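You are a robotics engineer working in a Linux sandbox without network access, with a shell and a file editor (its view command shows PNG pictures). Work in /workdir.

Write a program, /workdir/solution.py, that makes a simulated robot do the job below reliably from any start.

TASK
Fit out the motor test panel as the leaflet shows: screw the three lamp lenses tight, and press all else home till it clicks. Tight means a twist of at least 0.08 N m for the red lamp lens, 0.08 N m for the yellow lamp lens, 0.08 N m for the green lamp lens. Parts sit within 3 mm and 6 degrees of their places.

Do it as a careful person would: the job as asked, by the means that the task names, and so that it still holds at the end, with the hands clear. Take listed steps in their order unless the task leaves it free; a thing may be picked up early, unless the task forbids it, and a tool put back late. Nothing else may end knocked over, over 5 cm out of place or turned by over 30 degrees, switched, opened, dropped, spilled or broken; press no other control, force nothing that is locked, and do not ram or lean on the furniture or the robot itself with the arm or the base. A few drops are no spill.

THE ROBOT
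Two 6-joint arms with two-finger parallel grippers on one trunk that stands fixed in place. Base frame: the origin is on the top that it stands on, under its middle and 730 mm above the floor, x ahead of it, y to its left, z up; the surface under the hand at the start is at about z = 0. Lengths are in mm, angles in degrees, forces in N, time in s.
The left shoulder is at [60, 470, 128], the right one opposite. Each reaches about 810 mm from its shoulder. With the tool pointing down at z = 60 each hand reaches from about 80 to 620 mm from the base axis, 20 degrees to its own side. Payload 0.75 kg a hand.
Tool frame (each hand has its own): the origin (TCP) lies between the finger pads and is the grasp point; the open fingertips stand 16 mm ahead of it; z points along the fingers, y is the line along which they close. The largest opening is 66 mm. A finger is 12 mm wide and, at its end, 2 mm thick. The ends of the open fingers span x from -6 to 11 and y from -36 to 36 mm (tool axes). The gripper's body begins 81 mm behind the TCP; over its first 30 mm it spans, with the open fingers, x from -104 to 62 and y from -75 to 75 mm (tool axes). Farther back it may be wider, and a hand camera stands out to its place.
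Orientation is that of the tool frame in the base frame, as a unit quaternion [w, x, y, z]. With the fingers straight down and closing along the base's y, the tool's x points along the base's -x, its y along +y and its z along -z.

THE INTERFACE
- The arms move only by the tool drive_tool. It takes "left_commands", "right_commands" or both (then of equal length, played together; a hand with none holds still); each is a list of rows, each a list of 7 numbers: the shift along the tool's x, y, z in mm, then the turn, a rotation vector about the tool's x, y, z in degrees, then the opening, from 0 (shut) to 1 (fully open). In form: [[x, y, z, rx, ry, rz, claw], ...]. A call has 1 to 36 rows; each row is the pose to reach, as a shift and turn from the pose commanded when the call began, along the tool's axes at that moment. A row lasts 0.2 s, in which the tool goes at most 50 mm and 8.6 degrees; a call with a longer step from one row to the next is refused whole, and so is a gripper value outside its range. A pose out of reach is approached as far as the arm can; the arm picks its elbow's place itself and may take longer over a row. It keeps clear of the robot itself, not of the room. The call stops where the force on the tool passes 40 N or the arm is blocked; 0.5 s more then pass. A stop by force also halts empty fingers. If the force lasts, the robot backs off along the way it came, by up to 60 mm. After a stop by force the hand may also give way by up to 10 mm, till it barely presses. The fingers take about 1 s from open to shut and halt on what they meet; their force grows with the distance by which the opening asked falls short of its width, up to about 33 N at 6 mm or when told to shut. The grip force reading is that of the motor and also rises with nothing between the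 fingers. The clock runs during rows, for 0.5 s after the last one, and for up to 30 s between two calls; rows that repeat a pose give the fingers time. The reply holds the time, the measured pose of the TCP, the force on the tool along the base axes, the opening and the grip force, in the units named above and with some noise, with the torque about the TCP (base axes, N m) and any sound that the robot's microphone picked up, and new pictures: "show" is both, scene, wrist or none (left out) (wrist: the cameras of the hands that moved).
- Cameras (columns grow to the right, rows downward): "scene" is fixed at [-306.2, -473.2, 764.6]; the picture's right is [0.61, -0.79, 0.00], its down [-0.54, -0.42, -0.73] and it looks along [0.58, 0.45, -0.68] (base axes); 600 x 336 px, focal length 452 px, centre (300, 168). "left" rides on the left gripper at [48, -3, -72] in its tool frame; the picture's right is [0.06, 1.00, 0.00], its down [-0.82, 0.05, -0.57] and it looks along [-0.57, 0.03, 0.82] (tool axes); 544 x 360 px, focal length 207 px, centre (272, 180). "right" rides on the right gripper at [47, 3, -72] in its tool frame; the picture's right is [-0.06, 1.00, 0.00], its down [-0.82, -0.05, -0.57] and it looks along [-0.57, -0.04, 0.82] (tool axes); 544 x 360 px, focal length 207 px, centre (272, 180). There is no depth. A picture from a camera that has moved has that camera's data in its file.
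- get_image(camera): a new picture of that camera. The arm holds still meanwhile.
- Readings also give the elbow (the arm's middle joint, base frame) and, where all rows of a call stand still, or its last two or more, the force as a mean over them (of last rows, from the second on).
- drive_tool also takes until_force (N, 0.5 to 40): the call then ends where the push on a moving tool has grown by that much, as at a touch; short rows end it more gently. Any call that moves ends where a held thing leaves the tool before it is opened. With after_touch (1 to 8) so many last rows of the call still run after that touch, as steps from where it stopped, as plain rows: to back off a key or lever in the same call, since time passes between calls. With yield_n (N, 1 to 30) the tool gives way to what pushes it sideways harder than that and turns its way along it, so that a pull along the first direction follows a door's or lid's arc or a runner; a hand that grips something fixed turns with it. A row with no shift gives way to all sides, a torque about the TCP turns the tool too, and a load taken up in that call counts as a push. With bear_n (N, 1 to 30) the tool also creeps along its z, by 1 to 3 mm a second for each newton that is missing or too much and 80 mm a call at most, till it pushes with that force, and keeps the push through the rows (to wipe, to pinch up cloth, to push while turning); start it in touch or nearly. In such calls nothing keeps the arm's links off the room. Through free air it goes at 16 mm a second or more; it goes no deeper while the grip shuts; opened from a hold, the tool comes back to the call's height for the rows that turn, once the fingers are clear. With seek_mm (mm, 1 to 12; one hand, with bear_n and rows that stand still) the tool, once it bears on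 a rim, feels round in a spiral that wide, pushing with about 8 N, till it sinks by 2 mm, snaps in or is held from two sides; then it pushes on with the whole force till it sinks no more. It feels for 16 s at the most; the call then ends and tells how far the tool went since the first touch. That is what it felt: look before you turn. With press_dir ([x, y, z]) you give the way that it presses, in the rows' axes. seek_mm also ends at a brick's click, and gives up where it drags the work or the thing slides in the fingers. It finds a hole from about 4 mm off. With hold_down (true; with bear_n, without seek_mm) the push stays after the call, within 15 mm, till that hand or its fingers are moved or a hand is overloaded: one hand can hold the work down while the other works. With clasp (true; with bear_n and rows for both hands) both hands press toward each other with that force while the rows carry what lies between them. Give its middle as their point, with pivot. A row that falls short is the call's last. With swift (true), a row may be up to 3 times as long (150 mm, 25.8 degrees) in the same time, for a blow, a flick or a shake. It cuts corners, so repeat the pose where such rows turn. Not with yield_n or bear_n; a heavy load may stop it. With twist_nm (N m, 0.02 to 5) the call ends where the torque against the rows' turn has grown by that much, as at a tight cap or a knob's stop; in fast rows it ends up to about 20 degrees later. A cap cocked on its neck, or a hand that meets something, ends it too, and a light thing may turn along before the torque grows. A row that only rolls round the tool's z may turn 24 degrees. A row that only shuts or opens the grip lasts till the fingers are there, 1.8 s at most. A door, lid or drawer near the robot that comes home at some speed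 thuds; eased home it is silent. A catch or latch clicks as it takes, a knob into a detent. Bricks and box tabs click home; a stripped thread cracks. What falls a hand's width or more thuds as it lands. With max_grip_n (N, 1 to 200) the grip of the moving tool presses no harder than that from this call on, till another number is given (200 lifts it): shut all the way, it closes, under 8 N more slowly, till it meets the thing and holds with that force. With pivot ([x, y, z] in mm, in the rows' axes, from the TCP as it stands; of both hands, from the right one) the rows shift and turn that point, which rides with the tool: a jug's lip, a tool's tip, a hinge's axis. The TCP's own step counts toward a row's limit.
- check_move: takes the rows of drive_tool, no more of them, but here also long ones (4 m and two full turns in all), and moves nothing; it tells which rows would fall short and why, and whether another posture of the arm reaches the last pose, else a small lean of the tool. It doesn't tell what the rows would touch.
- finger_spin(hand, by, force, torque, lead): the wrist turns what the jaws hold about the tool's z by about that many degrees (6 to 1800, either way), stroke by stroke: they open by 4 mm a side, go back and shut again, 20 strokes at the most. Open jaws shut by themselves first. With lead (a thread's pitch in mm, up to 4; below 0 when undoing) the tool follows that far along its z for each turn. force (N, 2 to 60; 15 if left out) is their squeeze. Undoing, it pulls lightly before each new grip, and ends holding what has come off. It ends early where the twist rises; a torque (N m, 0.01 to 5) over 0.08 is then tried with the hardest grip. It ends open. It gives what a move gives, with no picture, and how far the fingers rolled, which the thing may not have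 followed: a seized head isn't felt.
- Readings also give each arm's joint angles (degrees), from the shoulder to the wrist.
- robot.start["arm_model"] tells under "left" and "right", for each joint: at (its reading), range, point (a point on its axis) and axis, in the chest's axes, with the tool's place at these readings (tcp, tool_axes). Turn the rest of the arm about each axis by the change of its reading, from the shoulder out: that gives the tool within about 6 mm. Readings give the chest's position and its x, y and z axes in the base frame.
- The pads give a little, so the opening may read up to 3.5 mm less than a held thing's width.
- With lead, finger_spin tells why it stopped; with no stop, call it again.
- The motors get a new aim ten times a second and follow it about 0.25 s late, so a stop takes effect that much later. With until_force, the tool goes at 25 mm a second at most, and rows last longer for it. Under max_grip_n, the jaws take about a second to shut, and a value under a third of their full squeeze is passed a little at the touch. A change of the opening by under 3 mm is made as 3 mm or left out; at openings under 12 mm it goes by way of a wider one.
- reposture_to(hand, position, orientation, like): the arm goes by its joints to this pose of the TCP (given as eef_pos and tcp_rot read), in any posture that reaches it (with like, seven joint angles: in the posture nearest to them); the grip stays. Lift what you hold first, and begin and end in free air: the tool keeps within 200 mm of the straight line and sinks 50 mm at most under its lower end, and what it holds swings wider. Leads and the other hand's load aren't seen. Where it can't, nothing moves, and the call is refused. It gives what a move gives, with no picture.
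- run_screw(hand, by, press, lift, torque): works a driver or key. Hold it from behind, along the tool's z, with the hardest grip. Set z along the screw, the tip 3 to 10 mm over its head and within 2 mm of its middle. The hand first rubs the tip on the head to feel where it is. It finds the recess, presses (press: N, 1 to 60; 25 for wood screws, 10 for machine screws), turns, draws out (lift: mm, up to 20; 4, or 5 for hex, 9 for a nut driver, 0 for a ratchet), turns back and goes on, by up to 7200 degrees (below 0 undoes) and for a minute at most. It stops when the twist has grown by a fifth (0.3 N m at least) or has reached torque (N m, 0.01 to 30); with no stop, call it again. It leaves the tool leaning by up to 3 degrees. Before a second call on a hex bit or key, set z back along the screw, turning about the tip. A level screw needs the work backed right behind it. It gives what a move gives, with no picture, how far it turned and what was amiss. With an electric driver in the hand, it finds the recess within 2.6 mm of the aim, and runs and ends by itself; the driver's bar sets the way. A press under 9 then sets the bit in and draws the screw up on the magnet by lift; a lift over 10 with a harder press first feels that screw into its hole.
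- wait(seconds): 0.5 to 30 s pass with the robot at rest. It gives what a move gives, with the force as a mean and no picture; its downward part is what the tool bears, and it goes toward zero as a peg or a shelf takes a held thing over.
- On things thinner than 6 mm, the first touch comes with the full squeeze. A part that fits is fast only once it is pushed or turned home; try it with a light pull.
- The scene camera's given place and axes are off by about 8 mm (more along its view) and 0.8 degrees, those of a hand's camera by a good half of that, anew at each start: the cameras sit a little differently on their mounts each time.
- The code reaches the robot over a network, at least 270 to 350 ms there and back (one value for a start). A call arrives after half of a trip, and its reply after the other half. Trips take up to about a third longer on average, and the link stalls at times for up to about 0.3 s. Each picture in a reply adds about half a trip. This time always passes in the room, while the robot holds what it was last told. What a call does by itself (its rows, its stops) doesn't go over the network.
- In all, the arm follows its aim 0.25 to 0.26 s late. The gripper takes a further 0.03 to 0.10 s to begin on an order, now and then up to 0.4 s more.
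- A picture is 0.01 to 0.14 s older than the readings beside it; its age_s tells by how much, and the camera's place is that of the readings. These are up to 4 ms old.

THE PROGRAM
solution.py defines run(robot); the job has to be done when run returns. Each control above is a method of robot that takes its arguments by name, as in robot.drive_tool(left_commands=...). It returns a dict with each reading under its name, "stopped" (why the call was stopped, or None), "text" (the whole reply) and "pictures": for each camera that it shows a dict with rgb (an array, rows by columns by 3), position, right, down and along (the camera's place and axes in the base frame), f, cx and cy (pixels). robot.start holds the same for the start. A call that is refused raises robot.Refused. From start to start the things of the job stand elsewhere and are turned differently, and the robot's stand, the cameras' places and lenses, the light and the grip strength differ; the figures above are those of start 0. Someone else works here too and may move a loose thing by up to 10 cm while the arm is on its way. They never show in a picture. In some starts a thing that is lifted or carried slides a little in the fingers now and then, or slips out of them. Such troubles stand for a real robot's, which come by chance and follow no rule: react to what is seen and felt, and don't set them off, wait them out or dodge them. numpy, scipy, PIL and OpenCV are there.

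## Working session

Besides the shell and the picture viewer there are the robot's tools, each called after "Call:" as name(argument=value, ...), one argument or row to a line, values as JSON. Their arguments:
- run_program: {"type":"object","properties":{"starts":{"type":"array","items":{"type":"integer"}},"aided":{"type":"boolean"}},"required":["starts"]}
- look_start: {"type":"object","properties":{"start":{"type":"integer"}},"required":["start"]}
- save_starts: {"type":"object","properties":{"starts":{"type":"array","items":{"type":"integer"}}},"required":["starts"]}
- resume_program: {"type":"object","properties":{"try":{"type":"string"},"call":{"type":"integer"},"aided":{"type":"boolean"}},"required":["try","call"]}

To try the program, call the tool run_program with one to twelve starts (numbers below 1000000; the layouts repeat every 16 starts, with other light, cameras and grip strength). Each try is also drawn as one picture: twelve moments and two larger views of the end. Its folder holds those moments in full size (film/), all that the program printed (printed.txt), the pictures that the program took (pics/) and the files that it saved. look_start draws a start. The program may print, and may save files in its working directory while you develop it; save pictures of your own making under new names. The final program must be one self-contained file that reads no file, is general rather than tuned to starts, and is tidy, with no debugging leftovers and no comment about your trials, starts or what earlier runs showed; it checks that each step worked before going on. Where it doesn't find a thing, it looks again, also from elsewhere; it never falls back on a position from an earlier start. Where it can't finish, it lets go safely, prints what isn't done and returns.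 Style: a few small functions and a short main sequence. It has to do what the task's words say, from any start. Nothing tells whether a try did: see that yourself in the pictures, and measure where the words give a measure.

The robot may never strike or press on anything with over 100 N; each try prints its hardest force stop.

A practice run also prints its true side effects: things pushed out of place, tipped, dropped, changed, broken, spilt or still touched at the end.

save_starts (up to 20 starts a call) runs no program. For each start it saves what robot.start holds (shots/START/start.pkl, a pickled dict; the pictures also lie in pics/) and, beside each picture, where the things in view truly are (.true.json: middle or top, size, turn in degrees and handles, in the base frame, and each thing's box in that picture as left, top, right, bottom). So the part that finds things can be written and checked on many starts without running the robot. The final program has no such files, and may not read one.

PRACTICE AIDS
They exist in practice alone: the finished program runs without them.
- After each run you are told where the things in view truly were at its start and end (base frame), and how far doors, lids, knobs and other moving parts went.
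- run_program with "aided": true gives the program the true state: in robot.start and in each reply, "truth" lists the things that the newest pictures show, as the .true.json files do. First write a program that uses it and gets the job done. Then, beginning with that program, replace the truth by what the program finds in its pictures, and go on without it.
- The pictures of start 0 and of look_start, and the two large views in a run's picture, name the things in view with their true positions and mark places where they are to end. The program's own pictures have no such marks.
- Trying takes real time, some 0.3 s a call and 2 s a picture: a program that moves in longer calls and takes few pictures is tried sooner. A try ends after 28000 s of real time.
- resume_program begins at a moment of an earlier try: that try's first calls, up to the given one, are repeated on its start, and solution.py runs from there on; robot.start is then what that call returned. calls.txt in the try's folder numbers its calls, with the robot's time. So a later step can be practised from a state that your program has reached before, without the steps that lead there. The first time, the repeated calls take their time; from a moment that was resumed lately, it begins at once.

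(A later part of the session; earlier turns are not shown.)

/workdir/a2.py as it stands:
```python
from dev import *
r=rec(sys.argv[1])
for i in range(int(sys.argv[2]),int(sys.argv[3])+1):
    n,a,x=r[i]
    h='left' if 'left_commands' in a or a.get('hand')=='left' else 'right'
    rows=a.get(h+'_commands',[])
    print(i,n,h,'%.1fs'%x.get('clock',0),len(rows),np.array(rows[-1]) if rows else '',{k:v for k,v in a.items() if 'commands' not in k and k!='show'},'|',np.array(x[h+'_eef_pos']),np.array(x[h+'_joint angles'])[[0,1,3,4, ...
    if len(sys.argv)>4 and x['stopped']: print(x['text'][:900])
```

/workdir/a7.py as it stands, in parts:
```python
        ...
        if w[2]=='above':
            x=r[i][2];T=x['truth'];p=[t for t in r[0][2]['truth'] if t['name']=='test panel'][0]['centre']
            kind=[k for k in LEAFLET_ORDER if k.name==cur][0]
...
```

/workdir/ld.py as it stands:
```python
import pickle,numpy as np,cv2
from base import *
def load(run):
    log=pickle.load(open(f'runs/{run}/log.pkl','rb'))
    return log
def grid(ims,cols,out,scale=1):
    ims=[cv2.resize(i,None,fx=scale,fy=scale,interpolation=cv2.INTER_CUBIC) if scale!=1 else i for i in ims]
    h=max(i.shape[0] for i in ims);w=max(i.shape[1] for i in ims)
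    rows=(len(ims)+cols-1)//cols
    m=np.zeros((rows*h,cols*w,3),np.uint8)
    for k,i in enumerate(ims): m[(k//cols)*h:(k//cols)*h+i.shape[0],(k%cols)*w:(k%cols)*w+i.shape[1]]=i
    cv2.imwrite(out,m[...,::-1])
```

```bash
cd /workdir; sed -i "s/p=\[t for t in r\[0\]\[2\]\['truth'\] if t\['name'\]=='test panel'\]\[0\]\['centre'\]/p=[t for y in r for t in y[2].get('truth',[]) if t['name']=='test panel'][0]['centre']/" a7.py; python3 a7.py 011_start{56,57,58,59,60,62,63,48,50} | awk '/^[a-z]/{c=($1=="fuse")} c' | cut -c1-200; python3 - <<'E'
from dev import *
fs=[f for f in sorted(glob.glob('/workdir/runs/011_start60/n/*.jpg')) if int(os.path.basename(f)[:4]) in (148,149,168,183,247,270,271,291,307,311,337,338)]
grid([cv2.imread(f)[...,::-1] for f in fs],6,'v/a.png')
E
```

```text
fuse
56  154 l lean  3.86 err [ 0.2 -0.5 -0.4] tool-frame [-0.2 -0.5  0.4] inhand [ 0.  -0.  -0.3] pan [-0.1 -0.3 -0.2] yaw 90.0 tilt 1
56  172 l lean  3.22 err [ 0.7  0.2 -1.4] tool-frame [-0.8  0.3  1.4] inhand [-0.   0.   1.2] pan [-0.2 -0.2 -0. ] yaw -90.0 tilt 2
56  190 l lean 19.01 err [-0.   0.3 -0.7] tool-frame [-0.2 -0.3  0.7] inhand [-0.2 -0.   1.2] pan [-0.1 -0.5 -0.4] yaw -81.0 tilt 103
57  155 l lean  1.19 err [-0.4  0.  -0.9] tool-frame [-0.3 -0.   1. ] inhand [-0.2  0.   2.6] pan [-0.3  0.1  0.1] yaw -90.0 tilt 3
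57  192 l lean  3.28 err [-0.7 -0.6 -0.6] tool-frame [ 0.7 -0.6  0.6] inhand [-0.3 -0.2 -0.1] pan [ 0.3 -0.2  1.4] yaw 89.0 tilt 2
57  209 l lean  3.19 err [-0.1 -0.7 -0.2] tool-frame [-0.1  0.7  0.1] inhand [0.1 0.  0.1] pan [ 0.2 -0.6 -0.1] yaw 90.0 tilt 44
58  117 l lean  1.32 err [ 0.2  0.4 -0.1] tool-frame [ 0.2 -0.5  0.1] inhand [-0.1  0.1  2.7] pan [-0.  -0.3 -0.1] yaw -91.0 tilt 4
58  135 l lean  1.40 err [ 0.2 -0.4 -0.4] tool-frame [0.2 0.4 0.4] inhand [-0.5 -0.1  2.6] pan [-0.  -0.2 -0. ] yaw 92.0 tilt 18
58  169 l lean  3.08 err [-4.5 -0.7 -4.8] tool-frame [-4.   1.1  5.2] inhand [ 2.3 -3.4  5. ] pan [-0.3 -0.4 -0.4] yaw 89.0 tilt 7
58  181 l lean  6.73 err [-4.  -0.1 -4.9] tool-frame [-3.5  0.4  5.3] inhand [ 2.1 -3.5  5.3] pan [-0.  -0.2 -0.5] yaw 88.0 tilt 9
58  191 l lean  6.98 err [-2.7 -0.6 -3.9] tool-frame [-2.5  0.8  4. ] inhand [ 2.2 -3.7  1.8] pan [-0.3 -0.2 -0.4] yaw 89.0 tilt 6
58  216 l lean  7.08 err [ 0.6 -0.5 -0.9] tool-frame [-0.6 -0.4  0.9] inhand [0.1 0.  0.1] pan [0.1 0.2 0.2] yaw -91.0 tilt 6
59  131 l lean  4.00 err [ 0.2  0.4 -0.9] tool-frame [-0.2  0.3  1. ] inhand [-0.  -0.  -0.4] pan [-0.3  0.1 -0. ] yaw -91.0 tilt 112
59  148 l lean  0.72 err [-0.4 -0.6  0.9] tool-frame [ 0.4 -0.6 -0.9] inhand [ 0.1  0.  -0.2] pan [-0.   0.4  0.1] yaw 90.0 tilt 1
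59  166 l lean  2.42 err [ 0.4  0.3 -0. ] tool-frame [-0.4  0.3  0. ] inhand [0.  0.  0.2] pan [-0.  -0.2 -0.3] yaw 90.0 tilt 1
60  133 l lean  2.63 err [-0.1  0.2 -0.3] tool-frame [0.1 0.3 0.3] inhand [-0.2 -0.2 -0.1] pan [-0.1 -0.3  0.3] yaw 90.0 tilt 1
60  153 l lean  0.92 err [-0.6 -0.3 -0.2] tool-frame [ 0.6 -0.3  0.3] inhand [-0.2 -0.2 -1. ] pan [ 0.1  0.  -0.1] yaw -91.0 tilt 1
60  200 l lean 21.53 err [-2.2  0.4 -0.6] tool-frame [-1.7 -0.5  1.5] inhand [0.8 0.5 0.2] pan [ 0.  -0.5 -0.3] yaw -85.0 tilt 162
60  215 l lean 20.20 err [-1.5 -0.3 -0.3] tool-frame [-1.3  0.1  0.7] inhand [ 1.2  0.5 -5.5] pan [ 0.2 -0.2  0.2] yaw -84.0 tilt 148
60  230 l lean 14.82 err [-1.1 -0.1 -0.1] tool-frame [-1.  -0.   0.4] inhand [  1.9  -2.8 -10.2] pan [ 0.1 -0.4  0.4] yaw -86.0 tilt 151
60  255 l lean  2.47 err [ 0.8  0.3 -1.9] tool-frame [-0.9  0.2  1.8] inhand [ 0.3  0.2 -0.2] pan [-0.1  0.1 -0.1] yaw -91.0 tilt 2
60  276 l lean  3.73 err [-0.5 -0.5 -0.7] tool-frame [-0.5  0.4  0.8] inhand [-0.6 -0.3  1. ] pan [-0.2 -0.2  0.2] yaw -89.0 tilt 162
60  321 l lean  2.78 err [ 0.2 -0.  -0.2] tool-frame [-0.2 -0.   0.2] inhand [0.1 0.1 1.1] pan [ 0.1  0.2 -0.2] yaw -90.0 tilt 155
62  156 l lean  6.00 err [-0.2 -0.5 -0.3] tool-frame [ 0.2 -0.5  0.3] inhand [ 0.1 -0.  -0.5] pan [ 0. -0.  0.] yaw 90.0 tilt 8
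62  180 l lean 20.70 err [0.3 0.4 0. ] tool-frame [ 0.3 -0.4  0.1] inhand [-0.2 -0.1  0.3] pan [-0.  -0.4  0.1] yaw 89.0 tilt 3
62  203 l lean  6.54 err [-0.2 -0.5 -0.8] tool-frame [-0.1  0.4  0.9] inhand [-1.  -0.1  4.6] pan [-0.9 -0.2 -0.3] yaw 90.0 tilt 7
63  123 l lean  3.27 err [ 1.3  0.5 -1.8] tool-frame [-1.3  0.4  1.8] inhand [-0.2  0.   2. ] pan [ 0.   0.1 -0.1] yaw 90.0 tilt 177
63  138 l lean 19.07 err [ 0.3 -0.4 -0.2] tool-frame [-0.4 -0.4  0.1] inhand [-0.2  0.   1.7] pan [-0.4 -0.2  0. ] yaw -90.0 tilt 11
63  176 l lean  3.44 err [-0.4 -0.2 -0.6] tool-frame [-0.3  0.2  0.7] inhand [-0.4  0.2  5.5] pan [-1.2 -0.1 -0.5] yaw -90.0 tilt 19
48  162 l lean  2.44 err [ 0.5  0.3 -0.7] tool-frame [-0.5  0.3  0.7] inhand [-0.2 -0.   1.5] pan [-0.   0.2  0.3] yaw -90.0 tilt 2
48  178 l lean  2.92 err [ 1.  -0.1 -0.9] tool-frame [-1.  -0.1  0.8] inhand [0.  0.1 0.7] pan [-0.   0.1  0.1] yaw 90.0 tilt 2
48  194 l lean  5.30 err [ 0.3 -0.2 -1.3] tool-frame [-0.3 -0.3  1.3] inhand [-0.3 -0.   2. ] pan [-0.   0.1 -0. ] yaw 90.0 tilt 159
50  146 l lean  2.64 err [-0.5  0.  -0.6] tool-frame [0.4 0.  0.6] inhand [-0.1 -0.1 -0.3] pan [-0.2  0.   0. ] yaw 89.0 tilt 1
50  209 l lean 11.90 err [ 0.5 -0.4 -0.4] tool-frame [0.5 0.5 0.3] inhand [-0.1 -0.1 -0.4] pan [-0.2 -0.2  0. ] yaw 93.0 tilt 13
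50  224 l lean 12.02 err [ 0.5 -0.7  0.7] tool-frame [ 0.4  0.5 -0.9] inhand [-0.2 -0.1  0. ] pan [-0.3 -0.2 -0.1] yaw 94.0 tilt 13
50  237 l lean 12.30 err [ 1.2 -0.9  2.9] tool-frame [ 1.1  0.3 -3. ] inhand [-0.2 -0.1  0.4] pan [-0.4 -0.2 -0.1] yaw 94.0 tilt 13
50  271 l lean  6.05 err [ 1.  -0.1 -1.7] tool-frame [-0.9  0.1  1.7] inhand [-0.4 -0.   2.4] pan [-0.2  0.2  0.1] yaw 89.0 tilt 6
50  303 l lean  1.33 err [ 0.6 -0.7 -1.2] tool-frame [-0.6 -0.7  1.2] inhand [0.3 0.1 0.2] pan [-0.1 -0.   0. ] yaw -90.0 tilt 24
50  322 l lean  6.32 err [ 0.2 -0.4 -0.7] tool-frame [0.2 0.3 0.8] inhand [0.1 0.  0.1] pan [-0.8 -0.4  0.1] yaw 90.0 tilt 28
fuse cover
56  212 l lean  2.31 err [ 0.5 -4.8 -5.9] tool-frame [-4.3  0.1  6.3] inhand [ 5.  -5.4  1.2] pan [-0.1 -0.2 -0.4] yaw -90.0 tilt 2
56  224 l lean  3.39 err [-0.6  4.9 -5.6] tool-frame [-4.9 -0.2  5.6] inhand [ 5.1 -5.4  1.2] pan [-0.4 -0.4 -0.1] yaw 90.0 tilt 3
56  240 l lean  3.14 err [ 0.7 -4.8 -4.9] tool-frame [-4.4  0.2  5.4] inhand [ 5.1 -5.4  1.1] pan [-0.2 -0.4 -0.2] yaw -90.0 tilt 4
56  295 l lean  0.83 err [ 0.4 -1.2  0.3] tool-frame [ 1.2 -0.3 -0.2] inhand [-0.6 -0.3 -0.6] pan [-0.4 -0.3  0.4] yaw 90.0 tilt 1
57  231 l lean  1.18 err [-0.3  0.2  0.6] tool-frame [ 0.3 -0.3 -0.6] inhand [-1.  -0.4  0.1] pan [-0.1 -0.1 -0.2] yaw 90.0 tilt 1
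58  235 l lean  0.65 err [ 1.1 -2.5 -3.4] tool-frame [-2.5  1.   3.5] inhand [ 2.4 -2.6 -0.4] pan [-0.  -0.  -0.1] yaw -90.0 tilt 1
59  187 l lean  2.77 err [ 0.2 -0.2 -0.4] tool-frame [-0.2  0.2  0.4] inhand [ 0.1  0.  -0.5] pan [-0.3 -0.2 -0.1] yaw 90.0 tilt 1
60  340 l lean  0.88 err [ 0.1 -2.9 -3.6] tool-frame [-2.7  0.1  3.8] inhand [ 2.8 -3.6  1. ] pan [-0.1 -0.  -0.2] yaw -90.0 tilt 1
62  227 l lean  1.22 err [-0.2 -0.4 -0.2] tool-frame [-0.4 -0.2  0.2] inhand [ 0.3  0.2 -0. ] pan [ 0.3 -0.3 -0.2] yaw 90.0 tilt 1
63  197 l lean  1.55 err [ 0.6 -1.9 -1.5] tool-frame [-1.8  0.5  1.6] inhand [ 1.  -1.4  1.1] pan [ 0.  -0.2  0.1] yaw -90.0 tilt 1
48  210 l lean  0.83 err [ 1.  -3.4 -5. ] tool-frame [-3.2  1.1  5.1] inhand [3.7 3.4 0.8] pan [-0.4 -0.6 -0.3] yaw -90.0 tilt 0
50  340 l lean  1.13 err [-0.2 -3.4 -5.7] tool-frame [-3.4 -0.1  5.7] inhand [ 4.2  3.  -1.4] pan [-0.3 -0.3 -0.1] yaw 90.0 tilt 1
```

View /workdir/v/a.png

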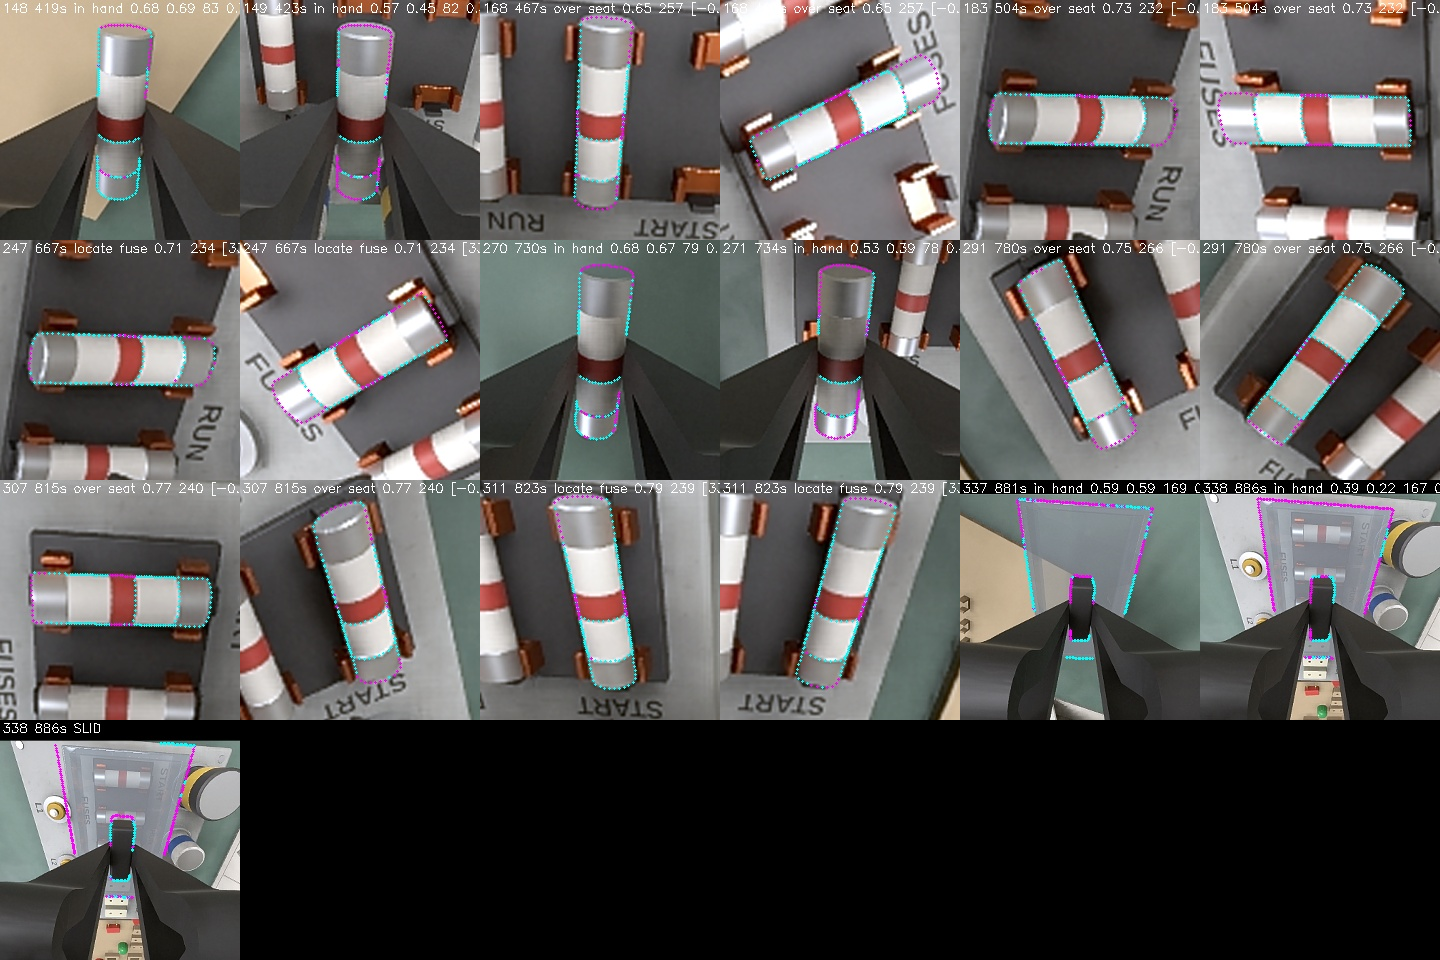

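```bash
cd /workdir; grep -h -B1 SLID runs/011_start*/notes.txt | grep "in hand" | cut -c1-150; echo; grep -v "   find\| turn \|tinted\|at grip\|last look" runs/011_start61/notes.txt | grep -B12 -A8 TROUBLE | cut -c1-230
```

```text
208 572s in hand 0.40 0.40 150 0.58 145 [2.36 -0.24 0.85 -2.42 -5.76 -1.63] [0.87 0.6 4.7 1.16 -1.09 -0.53]
209 576s in hand 0.39 0.22 144 0.50 154 [0.16 -0.92 0.1 -1.62 -0.06 -0.09] [2.85 -0.87 -1.29 -0.74 1.92 0.21]
399 1043s in hand 0.60 0.47 47 0.77 47 [-0.07 0.16 -0.07 0.25 -0.24 -0.01] [-1.01 0.2 -0.48 0.19 0.14 0.3 ]
72 227s in hand 0.50 0.51 124 0.80 123 [-1.36 0.61 -0.57 1.31 0.9 0.57] [3.01 0.33 3.35 3.4 3.56 1.29]
84 263s in hand 0.62 0.34 123 0.83 182 [-0.01 -0.05 -0.02 -0.07 0.09 0.03] [-3.3 -4.6 4.17 -78.06 3.72 -47.87]
247 687s in hand 0.29 0.45 78 0.73 124 [-1.9 -0.13 -0.8 -0.23 2.83 0.17] [2.1 0.2 -6.32 -0.11 -8.21 -0.55]
339 910s in hand 0.40 0.20 159 0.48 145 [0.12 -1.06 0.13 -2.1 -0.13 -0.04] [3.96 -0.81 2.84 -2.03 -0.63 0.18]
356 959s in hand 0.61 0.67 45 0.96 45 [2.02 -0.02 0.61 0.63 -6.06 0.84] [0.8 -0.27 1.61 -0.82 -1.48 0.78]
427 1135s in hand 0.65 0.62 51 0.78 55 [-0.07 -0.08 -0.04 -0.16 0.39 0.34] [0.71 0.15 -1.88 0.85 -0.05 -0.33]
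657 1614s in hand 0.59 0.59 47 0.86 48 [-0.3 0.31 -0.18 -0.2 0.28 0.31] [1.9 0.39 -2.89 2.52 -0.18 -0.27]
207 548s in hand 0.47 0.22 152 0.45 151 [-0.07 -0.09 -0.04 -0.25 0.17 -0.01] [4.51 -0.7 -5.65 0.25 1.9 -0.02]
249 666s in hand 0.30 0.27 152 0.61 149 [-0.06 0.08 -0.01 0.56 0.19 -0.01] [-5.11 0.73 4.8 0.46 3.16 -0.13]
245 662s in hand 0.74 0.74 46 0.90 54 [2.28 0.21 0.96 -0.82 -4.04 0.95] [3.13 -0.1 -2.47 0.01 -0.79 1.02]
267 722s in hand 0.59 0.26 48 0.94 47 [0.01 -0.11 0.01 -0.3 0.06 -0.05] [-0.41 0.03 4.05 0.2 1.17 0.02]
332 882s in hand 0.71 0.72 52 0.87 53 [0.84 0.1 0.53 -0.77 0.79 0.01] [1.85 0.08 -0.79 -0.12 0.19 -0.02]
167 470s in hand 0.47 0.22 78 0.38 96 [0.31 0.01 0.1 -0.08 -0.82 -0.12] [2.1 -0.52 -3.46 0.07 5.43 -0.8 ]
200 563s in hand 0.33 0.50 100 0.77 79 [0.06 0.01 -0.08 0.11 -1.72 0.8 ] [-1.56 0.21 1.71 -0.4 -6.73 1.21]
234 639s in hand 0.48 0.24 157 0.49 150 [0. 0. 0.03 0. -0. -0.02] [2.04 -0.45 -2.73 1.33 0.61 -0.07]
305 817s in hand 0.66 0.39 78 0.91 68 [0.15 -0. 0.03 -0.09 -0.89 -0.22] [0.19 -0.21 2.43 -0.23 -2.11 0.77]
63 199s in hand 0.54 0.45 125 0.60 138 [-0.01 -0.08 -0.03 -0.27 -0.02 -0.54] [0.86 -0.39 -3.12 0.15 -1.79 -0.15]
241 631s in hand 0.84 0.73 61 0.91 68 [-0.06 -0.01 -0.04 -0.01 0.06 0.15] [0.57 0.21 -1.55 0.68 -1.01 0.45]
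260 684s in hand 0.82 0.73 69 0.89 66 [-0.09 -0.05 -0. -0.78 0.24 -0.5 ] [-1.09 0.07 2.06 -0.65 0.92 -0.33]
209 572s in hand 0.40 0.32 63 0.57 69 [-0.01 -0.14 -0. -0.26 0.02 -0.29] [0.45 -0.16 -0.05 0.06 -5.71 0.05]
224 610s in hand 0.41 0.26 69 0.60 76 [0.13 -0.05 0.05 0.03 -0.5 -0.55] [0.71 -0.15 -3.24 -0.09 -4.75 -1.12]
239 650s in hand 0.47 0.38 73 0.68 78 [0.04 -0.17 0.01 0.01 -0.33 -0.27] [1.57 -0.14 -1.35 -0.11 -6.36 -0.56]
338 886s in hand 0.39 0.22 167 0.42 151 [-0.33 0.01 -0.1 0.02 0.39 0.32] [2.65 -0.48 -3.68 0.64 1.2 0.03]
433 1135s in hand 0.84 0.77 68 0.93 64 [-0.06 0.08 0.02 0.45 0.08 0.36] [-0.32 0.09 1.06 0.94 -0.76 0.4 ]
526 1332s in hand 0.50 0.51 75 0.67 70 [0.73 0.25 0.43 -0.06 -0.52 0.16] [-0.32 -0.3 2.54 -0.2 1.58 0.43]
94 279s in hand 0.46 0.21 139 0.52 132 [-0. -0.04 0.02 -0.52 0.01 -0.54] [0.72 0.03 3.24 0.23 0.11 0.27]
177 481s in hand 0.50 0.24 203 0.71 202 [-0.01 -0.03 0.03 0.39 0.04 0.11] [-1.36 0.3 0.36 1.27 5.04 1.87]
258 670s in hand 0.47 0.18 160 0.43 140 [0. -0.81 0.03 -1.45 -0.02 0.05] [-0.19 -0.54 1.77 -0.7 4.19 -0.15]
337 867s in hand 0.69 0.69 72 0.89 62 [-0.07 -0. 0.13 -0.21 2.06 -0.83] [-0.99 0.07 2.78 -0.28 1.06 -0.65]
79 247s in hand 0.65 0.69 106 0.84 104 [-0.61 0.18 -0.32 -0.26 -0.18 -0.45] [-0.41 0.38 -1.07 -0.28 -2.21 -0.79]
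192 511s in hand 0.50 0.33 136 0.51 133 [-0.08 -0.09 -0.02 -0.29 0.23 0.06] [1.07 -0.22 -1.46 0.43 0.48 0.01]
248 655s in hand 0.81 0.73 64 0.90 62 [-0.11 -0.12 -0.03 -0.41 0.19 -0.06] [-1.94 0.01 3.19 -0.24 3.21 -0.03]

60 189s take 4.32 left [451.75 277.31 21.35] 0.32 30.20 46.20
64 203s shut 28.40 30.20 [0.66 -0.24 0.72 -0.02 0.06 0.16] [1.5 -1.3 -0.2]
65 205s in hand 0.67 0.66 132 0.67 132 [0.13 -0.15 0.05 -0.03 -0.02 0.38] [0.15 -0.16 -0.08 -0.21 0.25 0.4 ]
65 205s deliver 4.16 False [245.85 546.29 21.7 ] 2.16 46.20
66 212s in hand 0.70 0.74 132 0.75 132 [0.03 -0. -0.06 -0.13 -0.03 -0.05] [0.14 0.03 -0.18 -0.14 -0.36 -0.16]
70 220s put down [-0.14 -0.26 0.28 0.2 -0.12 0.01] [-2.4 0. -1.4]
74 227s locate white capacitor 0.82 270 [246.66 544.51 15.67] 90.49 [0.79 -1.25 0.29]
74 227s take 1.13 left [253.26 548.37 15.96] 45.49 30.20 46.20
78 237s shut 28.40 30.20 [-0.68 0.21 0.17 0.03 0.1 -0.06] [0. 0.4 -0.3]
79 239s in hand 0.69 0.69 142 0.70 142 [-0.29 0.04 -0.27 -0.35 -1.03 -0.48] [-0.34 0.06 -0.16 -0.58 -0.95 -0.76]
79 239s deliver 0.58 True [349.81 96.71 65.72] 43.19 46.20
80 242s > drive_tool heard: thud | stopped in row 5 (left hand): the held thing left the tool; the commanded pose is now the measured one
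80 242s TROUBLE the left hand was stopped: stopped in row 5 (left hand): the held thing left the tool; the commanded pose is now the measured one
86 254s find white capacitor 0.75 193 [214.57 538.95 16.17] 89.68
86 254s seek white capacitor [255.91 541.83 20. ] loose
88 261s locate white capacitor 0.79 269 [214.23 538.65 15.54] 90.80 [-0.33 -0.3 -0.63]
88 261s take 1.17 left [221.44 541.21 15.79] 45.80 30.20 46.20
92 270s shut 28.40 30.20 [0.58 0.43 0.76 -0.07 -0.06 -0.11] [-2. -0.8 0.7]
93 272s in hand 0.71 0.71 140 0.72 140 [-0.01 0.01 -0.07 -0.4 -0.88 -0.32] [-0.08 0.05 0.15 -0.18 -0.6 -0.16]
93 272s deliver 0.61 True [349.48 96.38 67.24] 43.14 46.20
94 279s in hand 0.46 0.21 139 0.52 132 [-0. -0.04 0.02 -0.52 0.01 -0.54] [0.72 0.03 3.24 0.23 0.11 0.27]
--
145 405s deliver 0.01 True [349.87 18.58 68.57] 1.42 50.00
146 410s in hand 0.77 0.74 158 0.75 158 [-0.06 -0.07 0.07 -0.83 0.02 -0.42] [-0.13 -0.08 0.19 -0.77 0.16 -0.36]
146 410s panel 0.89 366 [0.25 0.13 0.58]
152 422s above [-1.46 0.87 14.96 -0. 0.03 0.09] [-6.6 -13. -4.8]
154 426s feel 0 [-0.32 0.17 5.2 0.05 -0.11 0.07] [11.5 20.4 12. ]
155 427s push 10 [-0.39 0.03 4.39 0.16 -0.18 0.09] [13.5 19.4 15. ]
156 429s push 14 [-0.39 -0.02 4.15 0.21 -0.13 0.07] [8.7 12.2 15.4]
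157 431s > drive_tool heard: snap
157 431s push 18 [-0.35 -0.22 0.09 0.19 -0.12 0.08] [2.8 3.2 11. ]
160 437s HOME orange relay
162 444s locate blue timer 0.85 270 [160.59 -213.43 24.44] 102.29 [0.31 0.31 0.47]
162 444s take 1.72 right [159.68 -212.87 25. ] 47.97 34 50.00
162 444s TROUBLE the right hand finds no free way
166 454s locate blue timer 0.84 283 [160.26 -213.23 25.09] 102.16 [-0.33 0.2 0.64]
166 454s take 1.99 right [160.81 -214.11 27.83] 47.78 34 50.00
175 473s shut 33.10 34 [-1.66 1.62 0.17 0.12 0.22 -0.06] [0.3 -2.3 -0.4]
176 475s in hand 0.76 0.76 203 0.77 202 [0.12 -0.06 0.11 0.13 -0.21 -0.54] [0.07 -0.06 0.2 0.07 -0.26 -0.53]
176 475s deliver 0.79 True [350.73 -51.5 63.52] 54.75 50.00
177 481s in hand 0.50 0.24 203 0.71 202 [-0.01 -0.03 0.03 0.39 0.04 0.11] [-1.36 0.3 0.36 1.27 5.04 1.87]
177 481s SLID
177 481s panel 0.85 312 [3.93 1.63 0.29]
--
258 670s SLID
258 670s panel 0.86 182 [0.24 -0.27 -0.11]
263 679s above [0.38 -0.22 10.43 -0.21 -0.06 -0.01] [-0.8 2.7 -2.9]
265 683s feel 0 [0.04 0.46 5.43 -0.11 -0.01 0.04] [-2.2 3.1 4.4]
266 688s feel 1.50 [0.02 0.67 5.38 -0.05 0.03 0.14] [1.1 -2.5 9.9]
267 693s feel 3 [0.22 0.72 5.14 0.12 0.24 -0.07] [5.3 -6.1 13.3]
268 698s > drive_tool heard: snap
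268 698s feel 4.50 [-0.32 1.41 4.22 0.55 0.22 0. ] [0. 0.2 9.3]
271 704s HOME fuse cover
274 714s locate link plug 0.84 166 [179.01 -385.28 7.4 ] 89.86 [0.43 -0.45 -0.23]
274 714s take 6.16 right [176.73 -369.14 17.72] 34.87 31.50 47.50
275 720s > drive_tool right hand out of reach, approached as far as the arm can: row 18 (row 18: the arm would meet the robot's body; short by 22.0 mm and 0.0 degrees)
275 720s TROUBLE the right hand was stopped: a pose is out of reach
281 734s locate link plug 0.82 166 [293.63 -262.75 16.92] 90.02 [0.76 -0.05 0.66]
281 734s take 3.69 right [304.97 -269.09 29.99] 45.04 31.50 38.50
285 745s shut 31.00 31.50 [0.36 -0. 2. 0.33 -0.1 0.2 ] [0.3 0.3 1.5]
286 748s in hand 0.96 0.96 45 0.96 46 [0.42 -0.17 0.14 -0.05 -1.26 -0.06] [0.41 -0.13 0.13 0.11 -1.19 -0.05]
286 748s deliver 0.87 True [282.29 2.31 62.38] 43.46 47.50
288 757s in hand 0.92 0.91 46 0.94 45 [0.03 0.03 0.06 0.2 0.33 0.03] [-0.12 -0. 0.52 -0.14 0.51 -0.1 ]
288 757s panel 0.89 357 [0.02 0.08 0.25]
292 764s above [0.34 0.29 13.31 0.07 -0.03 0.02] [1.1 1.8 -0.6]
--
310 809s in hand 0.89 0.84 48 0.90 48 [0.08 0.03 0.03 0.29 -0.4 0.18] [0.19 0.05 0.61 0.06 -2.12 0.23]
310 809s panel 0.89 293 [0.01 -0.02 -0.09]
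311 811s above [0.08 -0.28 12.77 -0.06 -0.01 -0. ] [1.1 0.9 -1.6]
313 815s feel 0 [-0.1 -0.28 6.47 -0.18 0.16 -0.39] [2.7 4.6 3.9]
314 817s push 10 [-0.49 -0.24 4.03 -0.13 -0.19 -0.37] [4.4 10.3 6.3]
315 819s push 14 [-0.46 -0.76 2.31 -0.28 -0.29 -0.34] [1.8 6. 12.8]
316 820s > drive_tool heard: snap
316 820s push 18 [-0.25 -0.93 1.06 -0.37 -0.35 -0.69] [-2.1 5.6 14.3]
319 826s HOME link plug
321 832s locate link plug 0.88 164 [178.85 -385.26 7.14] 88.19 [-0.16 0.01 -0.26]
321 832s take 2.13 right [176.52 -367.75 15.83] 43.19 31.50 47.50
322 838s > drive_tool right hand out of reach, approached as far as the arm can: row 18 (row 18: the arm would meet the robot's body; short by 23.0 mm and 0.0 degrees)
322 838s TROUBLE the right hand was stopped: a pose is out of reach
327 848s locate link plug 0.85 173 [179.35 -385.24 7.43] 94.26 [0.51 0.02 0.29]
327 848s take 3.50 right [177.15 -369.62 15.02] 39.26 31.50 47.50
336 865s shut 31.00 31.50 [1.13 1.33 0.21 -0.3 -0.19 -0.14] [0.1 -3.1 2.9]
337 867s in hand 0.69 0.69 72 0.89 62 [-0.07 -0. 0.13 -0.21 2.06 -0.83] [-0.99 0.07 2.78 -0.28 1.06 -0.65]
337 867s SLID
337 867s deliver 0.93 True [283.16 -63.66 65.78] 55.09 47.50
338 874s in hand 0.82 0.75 62 0.89 65 [0.02 -0. 0. -0.11 -0.05 -0.16] [2.97 0.04 -2.35 0.21 -8.66 0.06]
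338 874s panel 0.84 280 [-0.16 -0.22 0.17]
```

```bash
cd /workdir; python3 a2.py 011_start61 146 178 | cut -c1-170; grep -v "   find\|tinted\|at grip" runs/011_start50/notes.txt | awk '/HOME yellow/{c=1} c' | cut -c1-200 | head -130
```

```text
146 drive_tool right 410.1s 16 [ 14.79 342.86 -37.48  -0.82  -3.52 -93.58   0.  ] {} | [347.3  18.1 119.9] [ 59.9  50.1  31.3  -1.2  98.2 -29.8] F [-10.5 -18.   -7.4] T [
147 drive_tool right 412.8s 6 [ 0.42  1.   41.76  0.84 -0.05  0.46  0.  ] {} | [350.   17.8  76.6] [ 60.   48.3  43.1  -2.   87.5 -28.9] F [-0.1 -2.3 -2. ] T [ 0.04 -0.12
148 drive_tool right 414.6s 4 [ 0.  0.  0.  0. -0.  0.  0.] {} | [350.5  20.1  80.3] [ 60.   48.2  42.4  -1.9  87.6 -29. ] F [4.5 7.5 0.7] T [ 0.11 -0.04 -0.01] g 33.1 32
149 drive_tool right 416.5s 4 [ 0.  0.  0.  0.  0. -0.  0.] {} | [349.7  18.9  79.3] [ 60.   48.2  42.6  -1.9  87.8 -29. ] F [-4.7 -8.6 -1.8] T [ 0.11 -0.15  0.01] g 33.1
150 drive_tool right 418.1s 4 [-0. -0. -0.  0. -0.  0.  0.] {} | [349.8  18.9  82.3] [ 60.   48.2  42.   -1.9  88.4 -29. ] F [-11.3 -20.8  -5.6] T [ 0.22 -0.09  0.04] g 3
151 drive_tool right 419.8s 4 [ 0.  0.  0. -0.  0. -0.  0.] {} | [350.4  19.7  82.7] [ 60.   48.3  41.9  -1.9  88.2 -29. ] F [ 5.9 10.6  3.6] T [-0.17  0.19 -0.03] g 33.1
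152 drive_tool right 421.5s 4 [ 0.  0.  0. -0.  0.  0.  0.] {} | [349.9  18.4  79.8] [ 60.   48.3  42.5  -2.1  88.  -29. ] F [ -6.6 -13.   -4.8] T [ 0.24 -0.05  0.03] g 3
153 drive_tool right 423.7s 7 [ 0.1   0.31  8.   -0.    0.    0.01  0.  ] {} | [351.   17.5  70.7] [ 59.9  48.2  44.3  -2.2  86.2 -29. ] F [-3.2 -9.4 -4.3] T [ 0.16 -0.25
154 drive_tool right 425.6s 5 [ 2.64  2.05 10.65 -0.7   1.2  -0.03  0.  ] {} | [351.1  17.6  70. ] [ 59.9  48.2  44.5  -2.2  86.  -29. ] F [11.5 20.4 12. ] T [-0.26  0.07
155 drive_tool right 427.3s 4 [ 1.89  1.53  8.82 -0.53  0.88 -0.03  0.  ] {} | [351.   17.4  69.2] [ 59.9  48.   45.   -2.2  85.5 -29. ] F [13.5 19.4 15. ] T [-0.15  0.15
156 drive_tool right 428.9s 4 [ 1.51  1.23  7.34 -0.42  0.71 -0.02  0.  ] {} | [351.   17.3  69. ] [ 59.9  48.   45.1  -2.1  85.4 -29. ] F [ 8.7 12.2 15.4] T [-0.18 -0.02
157 drive_tool right 430.6s 4 [ 1.48  1.19  6.66 -0.42  0.7  -0.02  0.  ] {} | [351.1  17.1  64.9] [ 59.9  48.   45.8  -2.1  84.7 -29. ] F [ 2.8  3.2 11. ] T [ 0.28 -0.3 
158 drive_tool right 432.6s 6 [ -6.48  -5.24 -28.96   2.07  -3.5    0.11   0.  ] {} | [351.   17.3  65. ] [ 59.9  48.2  45.4  -2.2  85.  -29. ] F [-12.  -21.8 -10. ] T [ 
159 drive_tool right 434.9s 2 [0.   0.   0.   0.   0.   0.   0.76] {'max_grip_n': 200} | [351.   17.3  65.2] [ 59.9  48.2  45.4  -2.2  85.1 -29. ] F [-5.1 -9.3 -2.1] T [ 
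160 drive_tool right 437.0s 6 [ -0.53  -1.7  -55.26   0.11  -0.02  -0.16   0.76] {} | [349.5  18.9 119.2] [ 60.1  49.3  33.   -2.1  96.4 -29.5] F [10.3 19.5  5.2] T [-0.2
161 drive_tool right 440.3s 12 [222.48 187.3    8.15  -2.98   0.93   0.4    1.  ] {} | [ 159.1 -199.8  106.6] [ 69.9  -8.3 123.4  -0.1  64.8 -18.7] F [2.1 5.9 1.3] T [-0.
162 drive_tool right 443.7s 12 [-54.38  -3.99   7.44  -9.13  16.29  59.57   1.  ] {} | [ 164.3 -148.2   96.8] [ 65.9  10.7 103.9  10.6  80.5  34.1] F [-0.5 -1.6 -2.4] T [
163 wait right 446.6s 0  {'seconds': 0.5} | [ 164.4 -147.8   97.1] [ 65.9  10.7 103.8  10.6  80.5  34.1] F [ 0.4 -0.8 -1.7] T [-0.04  0.11 -0.04] g 65.9 0.1  
164 wait right 447.9s 0  {'seconds': 0.5} | [ 164.4 -147.7   97.2] [ 65.9  10.7 103.8  10.6  80.5  34.1] F [ 0.4 -0.9 -1.1] T [-0.09  0.12  0.  ] g 65.9 0.0  
165 drive_tool right 450.0s 6 [ 25.1  -55.37  -0.06  -0.19 -17.87  -0.07   1.  ] {} | [ 169.2 -205.6  106.5] [ 67.7  -8.6 123.7  -0.2  64.8  38.8] F [0.9 3.9 0.4] T [-0.0
166 drive_tool right 454.2s 16 [-43.54 -11.36  -0.39  -0.11  -0.17  90.     1.  ] {} | [ 213.7 -196.1  106. ] [ 60.7  -3.3 118.    0.1  65.4 121.9] F [ 2.4  4.  -0.2] T [
167 drive_tool right 459.1s 11 [  9.6  -57.35  28.19 -17.3  -44.39 -19.48   0.76] {} | [ 159.3 -213.8   79. ] [ 95.2   9.4 122.8 -38.1  82.  153.4] F [-1.2  1.6 -0.4] T [
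168 drive_tool right 461.2s 5 [24.05 -5.32 22.31  0.04 -0.    0.01  0.76] {} | [ 159.1 -214.6   45.6] [ 95.1  14.  124.4 -38.5  77.  157.1] F [ 0.4 -3.8 -0.9] T [0.26 0.0
169 drive_tool right 463.0s 5 [15.89 -3.45 14.93  0.03 -0.    0.01  0.76] {} | [ 159.3 -213.9   23.7] [ 95.1  17.5 125.  -39.4  73.7 160.1] F [-0.3  2.2 -1.7] T [ 0.05  0
170 drive_tool right 464.6s 4 [-0.    0.    0.   -0.   -0.   -0.    0.76] {} | [ 159.2 -214.3   24. ] [ 95.1  17.5 125.  -39.4  73.8 159.8] F [ 0.2  5.2 -2.4] T [-0.04  0
171 drive_tool right 466.3s 4 [ 0.   -0.   -0.    0.    0.   -0.    0.76] {} | [ 159.4 -215.1   24. ] [ 95.1  17.5 125.1 -39.3  73.9 159.9] F [ 0.6 -0.9 -1.7] T [0.22 0.1
172 drive_tool right 468.0s 4 [ 0.    0.    0.   -0.    0.    0.    0.76] {} | [ 159.5 -215.5   24.2] [ 95.1  17.4 125.1 -39.3  74.  160. ] F [-0.1 -2.9 -1.8] T [0.19 0.1
173 drive_tool right 469.6s 4 [ 0.   -0.    0.    0.    0.    0.    0.76] {} | [ 159.3 -215.    23.9] [ 95.1  17.4 125.1 -39.3  73.8 159.9] F [-1.1  1.2 -0.8] T [-0.17 -0
174 drive_tool right 471.2s 4 [-0.    0.   -0.   -0.   -0.   -0.    0.76] {} | [ 159.4 -215.2   24.1] [ 95.1  17.4 125.1 -39.3  73.8 159.9] F [ 0.9 -2.1 -1.8] T [0.26 0.1
175 drive_tool right 472.9s 2 [0. 0. 0. 0. 0. 0. 0.] {'max_grip_n': 200} | [ 159.4 -215.1   24.2] [ 95.1  17.4 125.1 -39.3  73.9 159.9] F [ 0.3 -2.3 -0.4] T [0.14 0.01 0.
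176 drive_tool right 474.9s 6 [-38.26   8.94 -39.09   0.03   0.25   0.01   0.  ] {} | [ 156.6 -213.8   77.8] [ 95.5   9.6 122.7 -37.6  82.1 153.4] F [-0.8 -1.8 -3. ] T [-
177 drive_tool right 480.6s 21 [-44.04 249.12  39.41   4.88  89.33  60.72   0.  ] {} | [352.3 -53.  113.2] [ 41.   16.2 108.2  73.3  39.9  79. ] F [ 2.4  0.5 -2.3] T [0.0
178 drive_tool right 483.5s 6 [-31.89   4.38  25.14  -0.75  -5.02  -2.41   0.  ] {} | [354.7 -51.3  71.7] [ 42.4  20.6 107.6  70.2  35.9  77.5] F [-2.5 -2.8 -3. ] T [ 0.0
557 1390s HOME yellow lamp lens
559 1396s locate green lamp lens 0.87 104 [208.28 -374.31 13.74] 4.09 [-0.48 0.25 -0.39]
559 1396s take 0.20 right [208.32 -369.54 20.01] 16.00 27 43.00
560 1403s last look 0.88 51 [0.27 -0.35 0.14]
563 1409s shut 25.20 27 [-0.33 -0.45 -0.15 0.06 -0.03 -0.15] [1.1 -0.3 0.1]
564 1411s in hand 0.80 0.79 51 0.90 50 [0.4 0.12 0.25 -0.17 0.01 0.29] [-0.07 0.04 1.11 0.25 -0.04 -0.25]
564 1411s deliver 0.18 True [212.38 -19.01 55.4 ] 20.34 43.00
566 1419s in hand 0.78 0.77 51 0.90 50 [0.02 -0.13 0.07 -0.56 0.07 0.39] [-0.51 -0.1 1.07 0.11 0.03 0.2 ]
566 1419s panel 0.83 96 [-0.2 -0.1 -0.6]
571 1428s above [-0.27 -0.11 9.31 -0.12 0.08 0.03] [-1.5 -6.1 -2.6]
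573 1432s feel 0 [-0.62 -0.35 5.38 0.05 0.13 0.26] [-1.3 -6.2 8.7]
578 1446s panel 0.76 285 [-0.07 -0.03 -0.03]
578 1446s over seat 0.89 53 [-0.23 -0.85 4.27] 3.95
586 1461s turn 78 0.02 [0.14 -0.41 -1.66] [-4.2 9.8 -0.2] 0.05 26.30
587 1463s turn 156 -0.00 [-0.17 -0.62 -2.14] [-0.3 -5.3 5.4] 0.02 26.30
588 1465s turn 234 0.04 [-0.42 -0.53 -2.43] [2.6 -9.5 6.5] 0.02 26.30
589 1467s turn 310 0.04 [-0.21 -0.29 -2.71] [0.4 -5.7 6.4] -0.01 26.30
589 1467s stroke 0
596 1480s turn 388 0.02 [0.07 -0.02 -0.35] [1. -2.3 6.6] 0.01 25.20
597 1482s turn 466 0.02 [0.02 0. -0.62] [-2.1 7.6 0.7] 0.03 25.20
598 1484s turn 544 0.02 [-0.17 -0.13 -1.04] [-2.2 4.3 2.8] 0.04 25.20
599 1486s turn 620 0.06 [-0.06 -0.15 -1.43] [2.8 -9. 8.6] 0.03 25.20
599 1486s stroke 0
607 1502s turn 698 0.05 [-0.08 0.04 -0.44] [3.7 -13.5 12. ] 0.06 26.00
608 1504s turn 776 0.04 [0.02 0.2 -0.75] [1.6 -8.8 9. ] 0.04 26.00
609 1506s turn 854 0.05 [0.18 0.1 -1.19] [-1.9 4.5 0. ] 0.09 26.00
610 1508s turn 930 0.01 [0.2 -0.04 -1.66] [2.2 -5.1 5.3] -0.01 26.00
610 1508s stroke 0
617 1522s turn 1008 0.05 [0.01 0.27 -0.73] [-0.8 -0.3 4.3] 0.08 25.20
618 1523s turn 1050 0.04 [0.13 0.31 -0.93] [1.7 -7.3 9.5] 0.06 25.20
619 1524s turn 1058 -0.03 [0.13 0.4 -0.91] [-0.2 -3.4 8. ] -0.01 25.20
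620 1526s turn 1066 0.08 [0.09 0.48 -0.92] [-1.9 7.6 2.1] 0.09 25.20
621 1526s turn 1074 0.09 [0.17 0.48 -1.01] [1.9 -7. 6.4] 0.12 25.20
622 1528s turn 1082 0.17 [0.18 0.41 -1. ] [2.2 -11.5 8.5] 0.18 25.20
623 1529s turn 1086 0.16 [0.08 0.63 -1.02] [-3.8 11.2 -0.3] 0.20 25.20
624 1530s turn 1090 0.14 [0.11 0.73 -1.09] [1. -5.8 6.9] 0.20 25.20
625 1531s turn 1094 0.26 [-0.14 0.76 -1.67] [2.3 -8.9 9. ] 0.35 25.20
626 1532s turn 1098 0.23 [-0.14 1.13 -2.11] [1.5 -8. 7.9] 0.31 25.50
626 1532s stroke 3
632 1548s panel 0.63 161 [3.72 0.31 -1.15]
632 1548s PANEL MOVED [285.09 51.39 -1.65 -0.79 0.13 0.22] [281.43 51.82 0. 0. 0. 0.31]
632 1548s over seat 0.96 75 [-4.03 -0.21 -0.44] 2.03
632 1548s TROUBLE the green lamp lens is not in its socket
636 1557s locate green lamp lens 0.95 82 [209.38 -23.89 49.27] 2.48 [-0.39 -0.2 0.12]
636 1557s take 0.00 left [210.75 -26.48 56.45] 2.48 27 43.00
638 1567s last look 0.91 39 [0.34 0.39 -0.14]
641 1572s shut 25.70 27 [0.05 0.17 -0.1 -0.1 0.1 0.25] [-3.5 9.2 -1.5]
642 1574s > drive_tool stopped in row 6 (left hand): the held thing left the tool; the commanded pose is now the measured one
642 1574s TROUBLE the left hand was stopped: stopped in row 6 (left hand): the held thing left the tool; the commanded pose is now the measured one
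645 1579s seek green lamp lens [209.32 -23.35 20. ] lost
649 1592s find green lamp lens 0.95 67 [203.39 -18.49 49.18] 2.29
649 1592s seek green lamp lens [150. 0. 20.] loose
651 1597s locate green lamp lens 0.92 101 [203.06 -18.57 49.54] 2.62 [-0.32 -0.08 0.36]
651 1597s take 0.01 left [205.2 -20.6 56.72] 2.62 27 43.00
653 1606s last look 0.94 51 [0.49 0.51 -0.11]
656 1612s shut 25.00 27 [-0.19 0.12 2.09 -0.03 -0. 0.24] [-1.7 9.4 0. ]
657 1614s in hand 0.59 0.59 47 0.86 48 [-0.3 0.31 -0.18 -0.2 0.28 0.31] [1.9 0.39 -2.89 2.52 -0.18 -0.27]
657 1614s SLID
657 1614s deliver 0.18 True [217.52 -25.06 56.06] 2.52 43.00
658 1616s > drive_tool stopped in row 7 (left hand): the force on the tool passed its limit at 40 N (the readings are from after the stop); the commanded pose is now the measured one
658 1616s TROUBLE the left hand was stopped: stopped in row 7 (left hand): the force on the tool passed its limit at 40 N (the readings are from after the stop); the commanded pose is now the measured
660 1620s > drive_tool stopped in row 6 (left hand): the held thing left the tool; the commanded pose is now the measured one
661 1621s deliver 3.21 False [144.86 241.78 19.16] 2.52 43.00
663 1628s TROUBLE the green lamp lens is not held as it was
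668 1638s seek green lamp lens [144.91 246.89 20. ] lost
670 1642s seek green lamp lens [150. 320. 20.] lost
672 1648s find green lamp lens 0.93 50 [198.26 -11.54 51.65] 2.65
672 1648s seek green lamp lens [150. 160. 20.] loose
675 1658s locate green lamp lens 0.93 95 [198.49 -13.66 49.38] 2.41 [0.23 -2.12 -2.26]
675 1658s take 0.02 left [200.78 -15.46 56.57] 2.41 27 43.00
677 1668s last look 0.94 52 [0. 0.47 -0.03]
680 1673s shut 26.00 27 [0.75 -0.51 0.46 0.02 0.09 0.06] [2.7 -6.4 2.4]
681 1676s > drive_tool stopped in row 6 (left hand): the held thing left the tool; the commanded pose is now the measured one
681 1676s TROUBLE the left hand was stopped: stopped in row 6 (left hand): the held thing left the tool; the commanded pose is now the measured one
684 1680s seek green lamp lens [198.92 -13.91 20. ] lost
688 1693s find green lamp lens 0.84 68 [193.69 -7.87 49.43] 2.17
688 1693s seek green lamp lens [150. 0. 20.] loose
690 1699s locate green lamp lens 0.93 100 [193.11 -8.11 49.61] 1.66 [-0.59 -0.24 0.19]
690 1699s take 0.00 left [193.89 -10.83 56.84] 1.66 27 43.00
692 1708s last look 0.89 52 [0.51 -0.11 -0.03]
695 1714s shut 25.70 27 [0.01 -0.09 1.48 0.08 0.07 -0.13] [0.6 -5.2 0.6]
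696 1716s > drive_tool stopped in row 6 (left hand): the held thing left the tool; the commanded pose is now the measured one
696 1716s TROUBLE the left hand was stopped: stopped in row 6 (left hand): the held thing left the tool; the commanded pose is now the measured one
699 1721s seek green lamp lens [194.14 -8.92 20. ] lost
703 1733s find green lamp lens 0.90 75 [187.68 -1.69 49.16] 0.89
703 1733s seek green lamp lens [150. 0. 20.] loose
705 1738s locate green lamp lens 0.91 110 [187.69 -2.13 49.22] 2.55 [0.02 -0.44 0.06]
705 1738s take 0.02 right [187.95 0.28 56.59] 2.55 27 43.00
706 1744s last look 0.84 57 [-0.05 0.57 -0.21]
711 1752s shut 25.50 27 [0.28 -0.89 -1.9 -0.07 0.21 -0.15] [1.5 3.4 0. ]
712 1755s in hand 0.65 0.64 54 0.71 54 [0.73 -0.02 0.4 0.33 -0.17 0.11] [1.92 0.43 -1. 0.12 0.4 -0.34]
712 1755s deliver 0.15 True [214.51 -21.64 55.56] 0.51 43.00
713 1757s > drive_tool stopped in row 6 (right hand): the force on the tool passed its limit at 40 N (the readings are from after the stop); the commanded pose is now the measured one
713 1757s TROUBLE the right hand was stopped: stopped in row 6 (right hand): the force on the tool passed its limit at 40 N (the readings are from after the stop); the commanded pose is now the measur
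716 1762s deliver 3.19 False [120.52 -105.71 18.66] 0.51 43.00
718 1767s > drive_tool stopped in row 3 (right hand): the force on the tool passed its limit at 40 N (the readings are from after the stop); the commanded pose is now the measured one
718 1767s TROUBLE the right hand was stopped: stopped in row 3 (right hand): the force on the tool passed its limit at 40 N (the readings are from after the stop); the commanded pose is now the measur
722 1774s seek green lamp lens [182.53 -47.41 20. ] lost
725 1782s find green lamp lens 0.92 45 [198.37 -41.77 49.23] 1.96
725 1782s seek green lamp lens [150. 0. 20.] loose
727 1788s locate green lamp lens 0.86 101 [197.96 -41.64 49.68] 2.64 [-0.41 0.13 0.45]
727 1788s take 0.01 right [198.37 -38.76 56.87] 2.64 27 43.00
728 1794s last look 0.81 55 [0.38 -0.14 -0.94]
731 1800s shut 25.50 27 [-0.45 -0.79 -0.04 -0.08 -0.02 -0.09] [-0.4 -3.1 0.5]
732 1802s in hand 0.64 0.61 50 0.70 52 [0.33 0.03 0.19 0.12 0.16 0.03] [2.21 -0.11 -2.15 -1.01 0.43 -0.32]
732 1802s deliver 0.02 True [213.04 -21.46 57.43] 3.07 43.00
733 1804s > drive_tool stopped in row 5 (right hand): the held thing left the tool; the commanded pose is now the measured one
733 1804s TROUBLE the right hand was stopped: stopped in row 5 (right hand): the held thing left the tool; the commanded pose is now the measured one
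736 1809s seek green lamp lens [212.85 -24.84 20. ] lost
739 1815s find green lamp lens 0.88 46 [202.89 -29.6 47.46] 2.11
739 1815s seek green lamp lens [150. 0. 20.] loose
741 1821s locate green lamp lens 0.88 82 [201.89 -29.51 49.38] 4.57 [-1. 0.09 1.92]
741 1821s take 0.05 right [204.85 -28.49 56.48] 4.57 27 43.00
743 1830s last look 0.91 54 [0.54 -0.11 -0.8 ]
746 1835s shut 26.00 27 [-0.09 -0.29 0.53 -0.07 -0.01 -0.14] [-1.4 -3. -0.6]
747 1837s in hand 0.83 0.84 52 0.84 50 [0.21 0.01 0.12 0.11 0.07 0.32] [-0.58 -0.21 1.25 -1.06 0.76 -0.31]
747 1837s deliver 0.02 True [215.95 -22.08 57.8 ] 3.01 43.00
748 1840s > drive_tool stopped in row 5 (right hand): the held thing left the tool; the commanded pose is now the measured one
748 1840s TROUBLE the right hand was stopped: stopped in row 5 (right hand): the held thing left the tool; the commanded pose is now the measured one
751 1844s GIVE UP giving up on the green lamp lens
```

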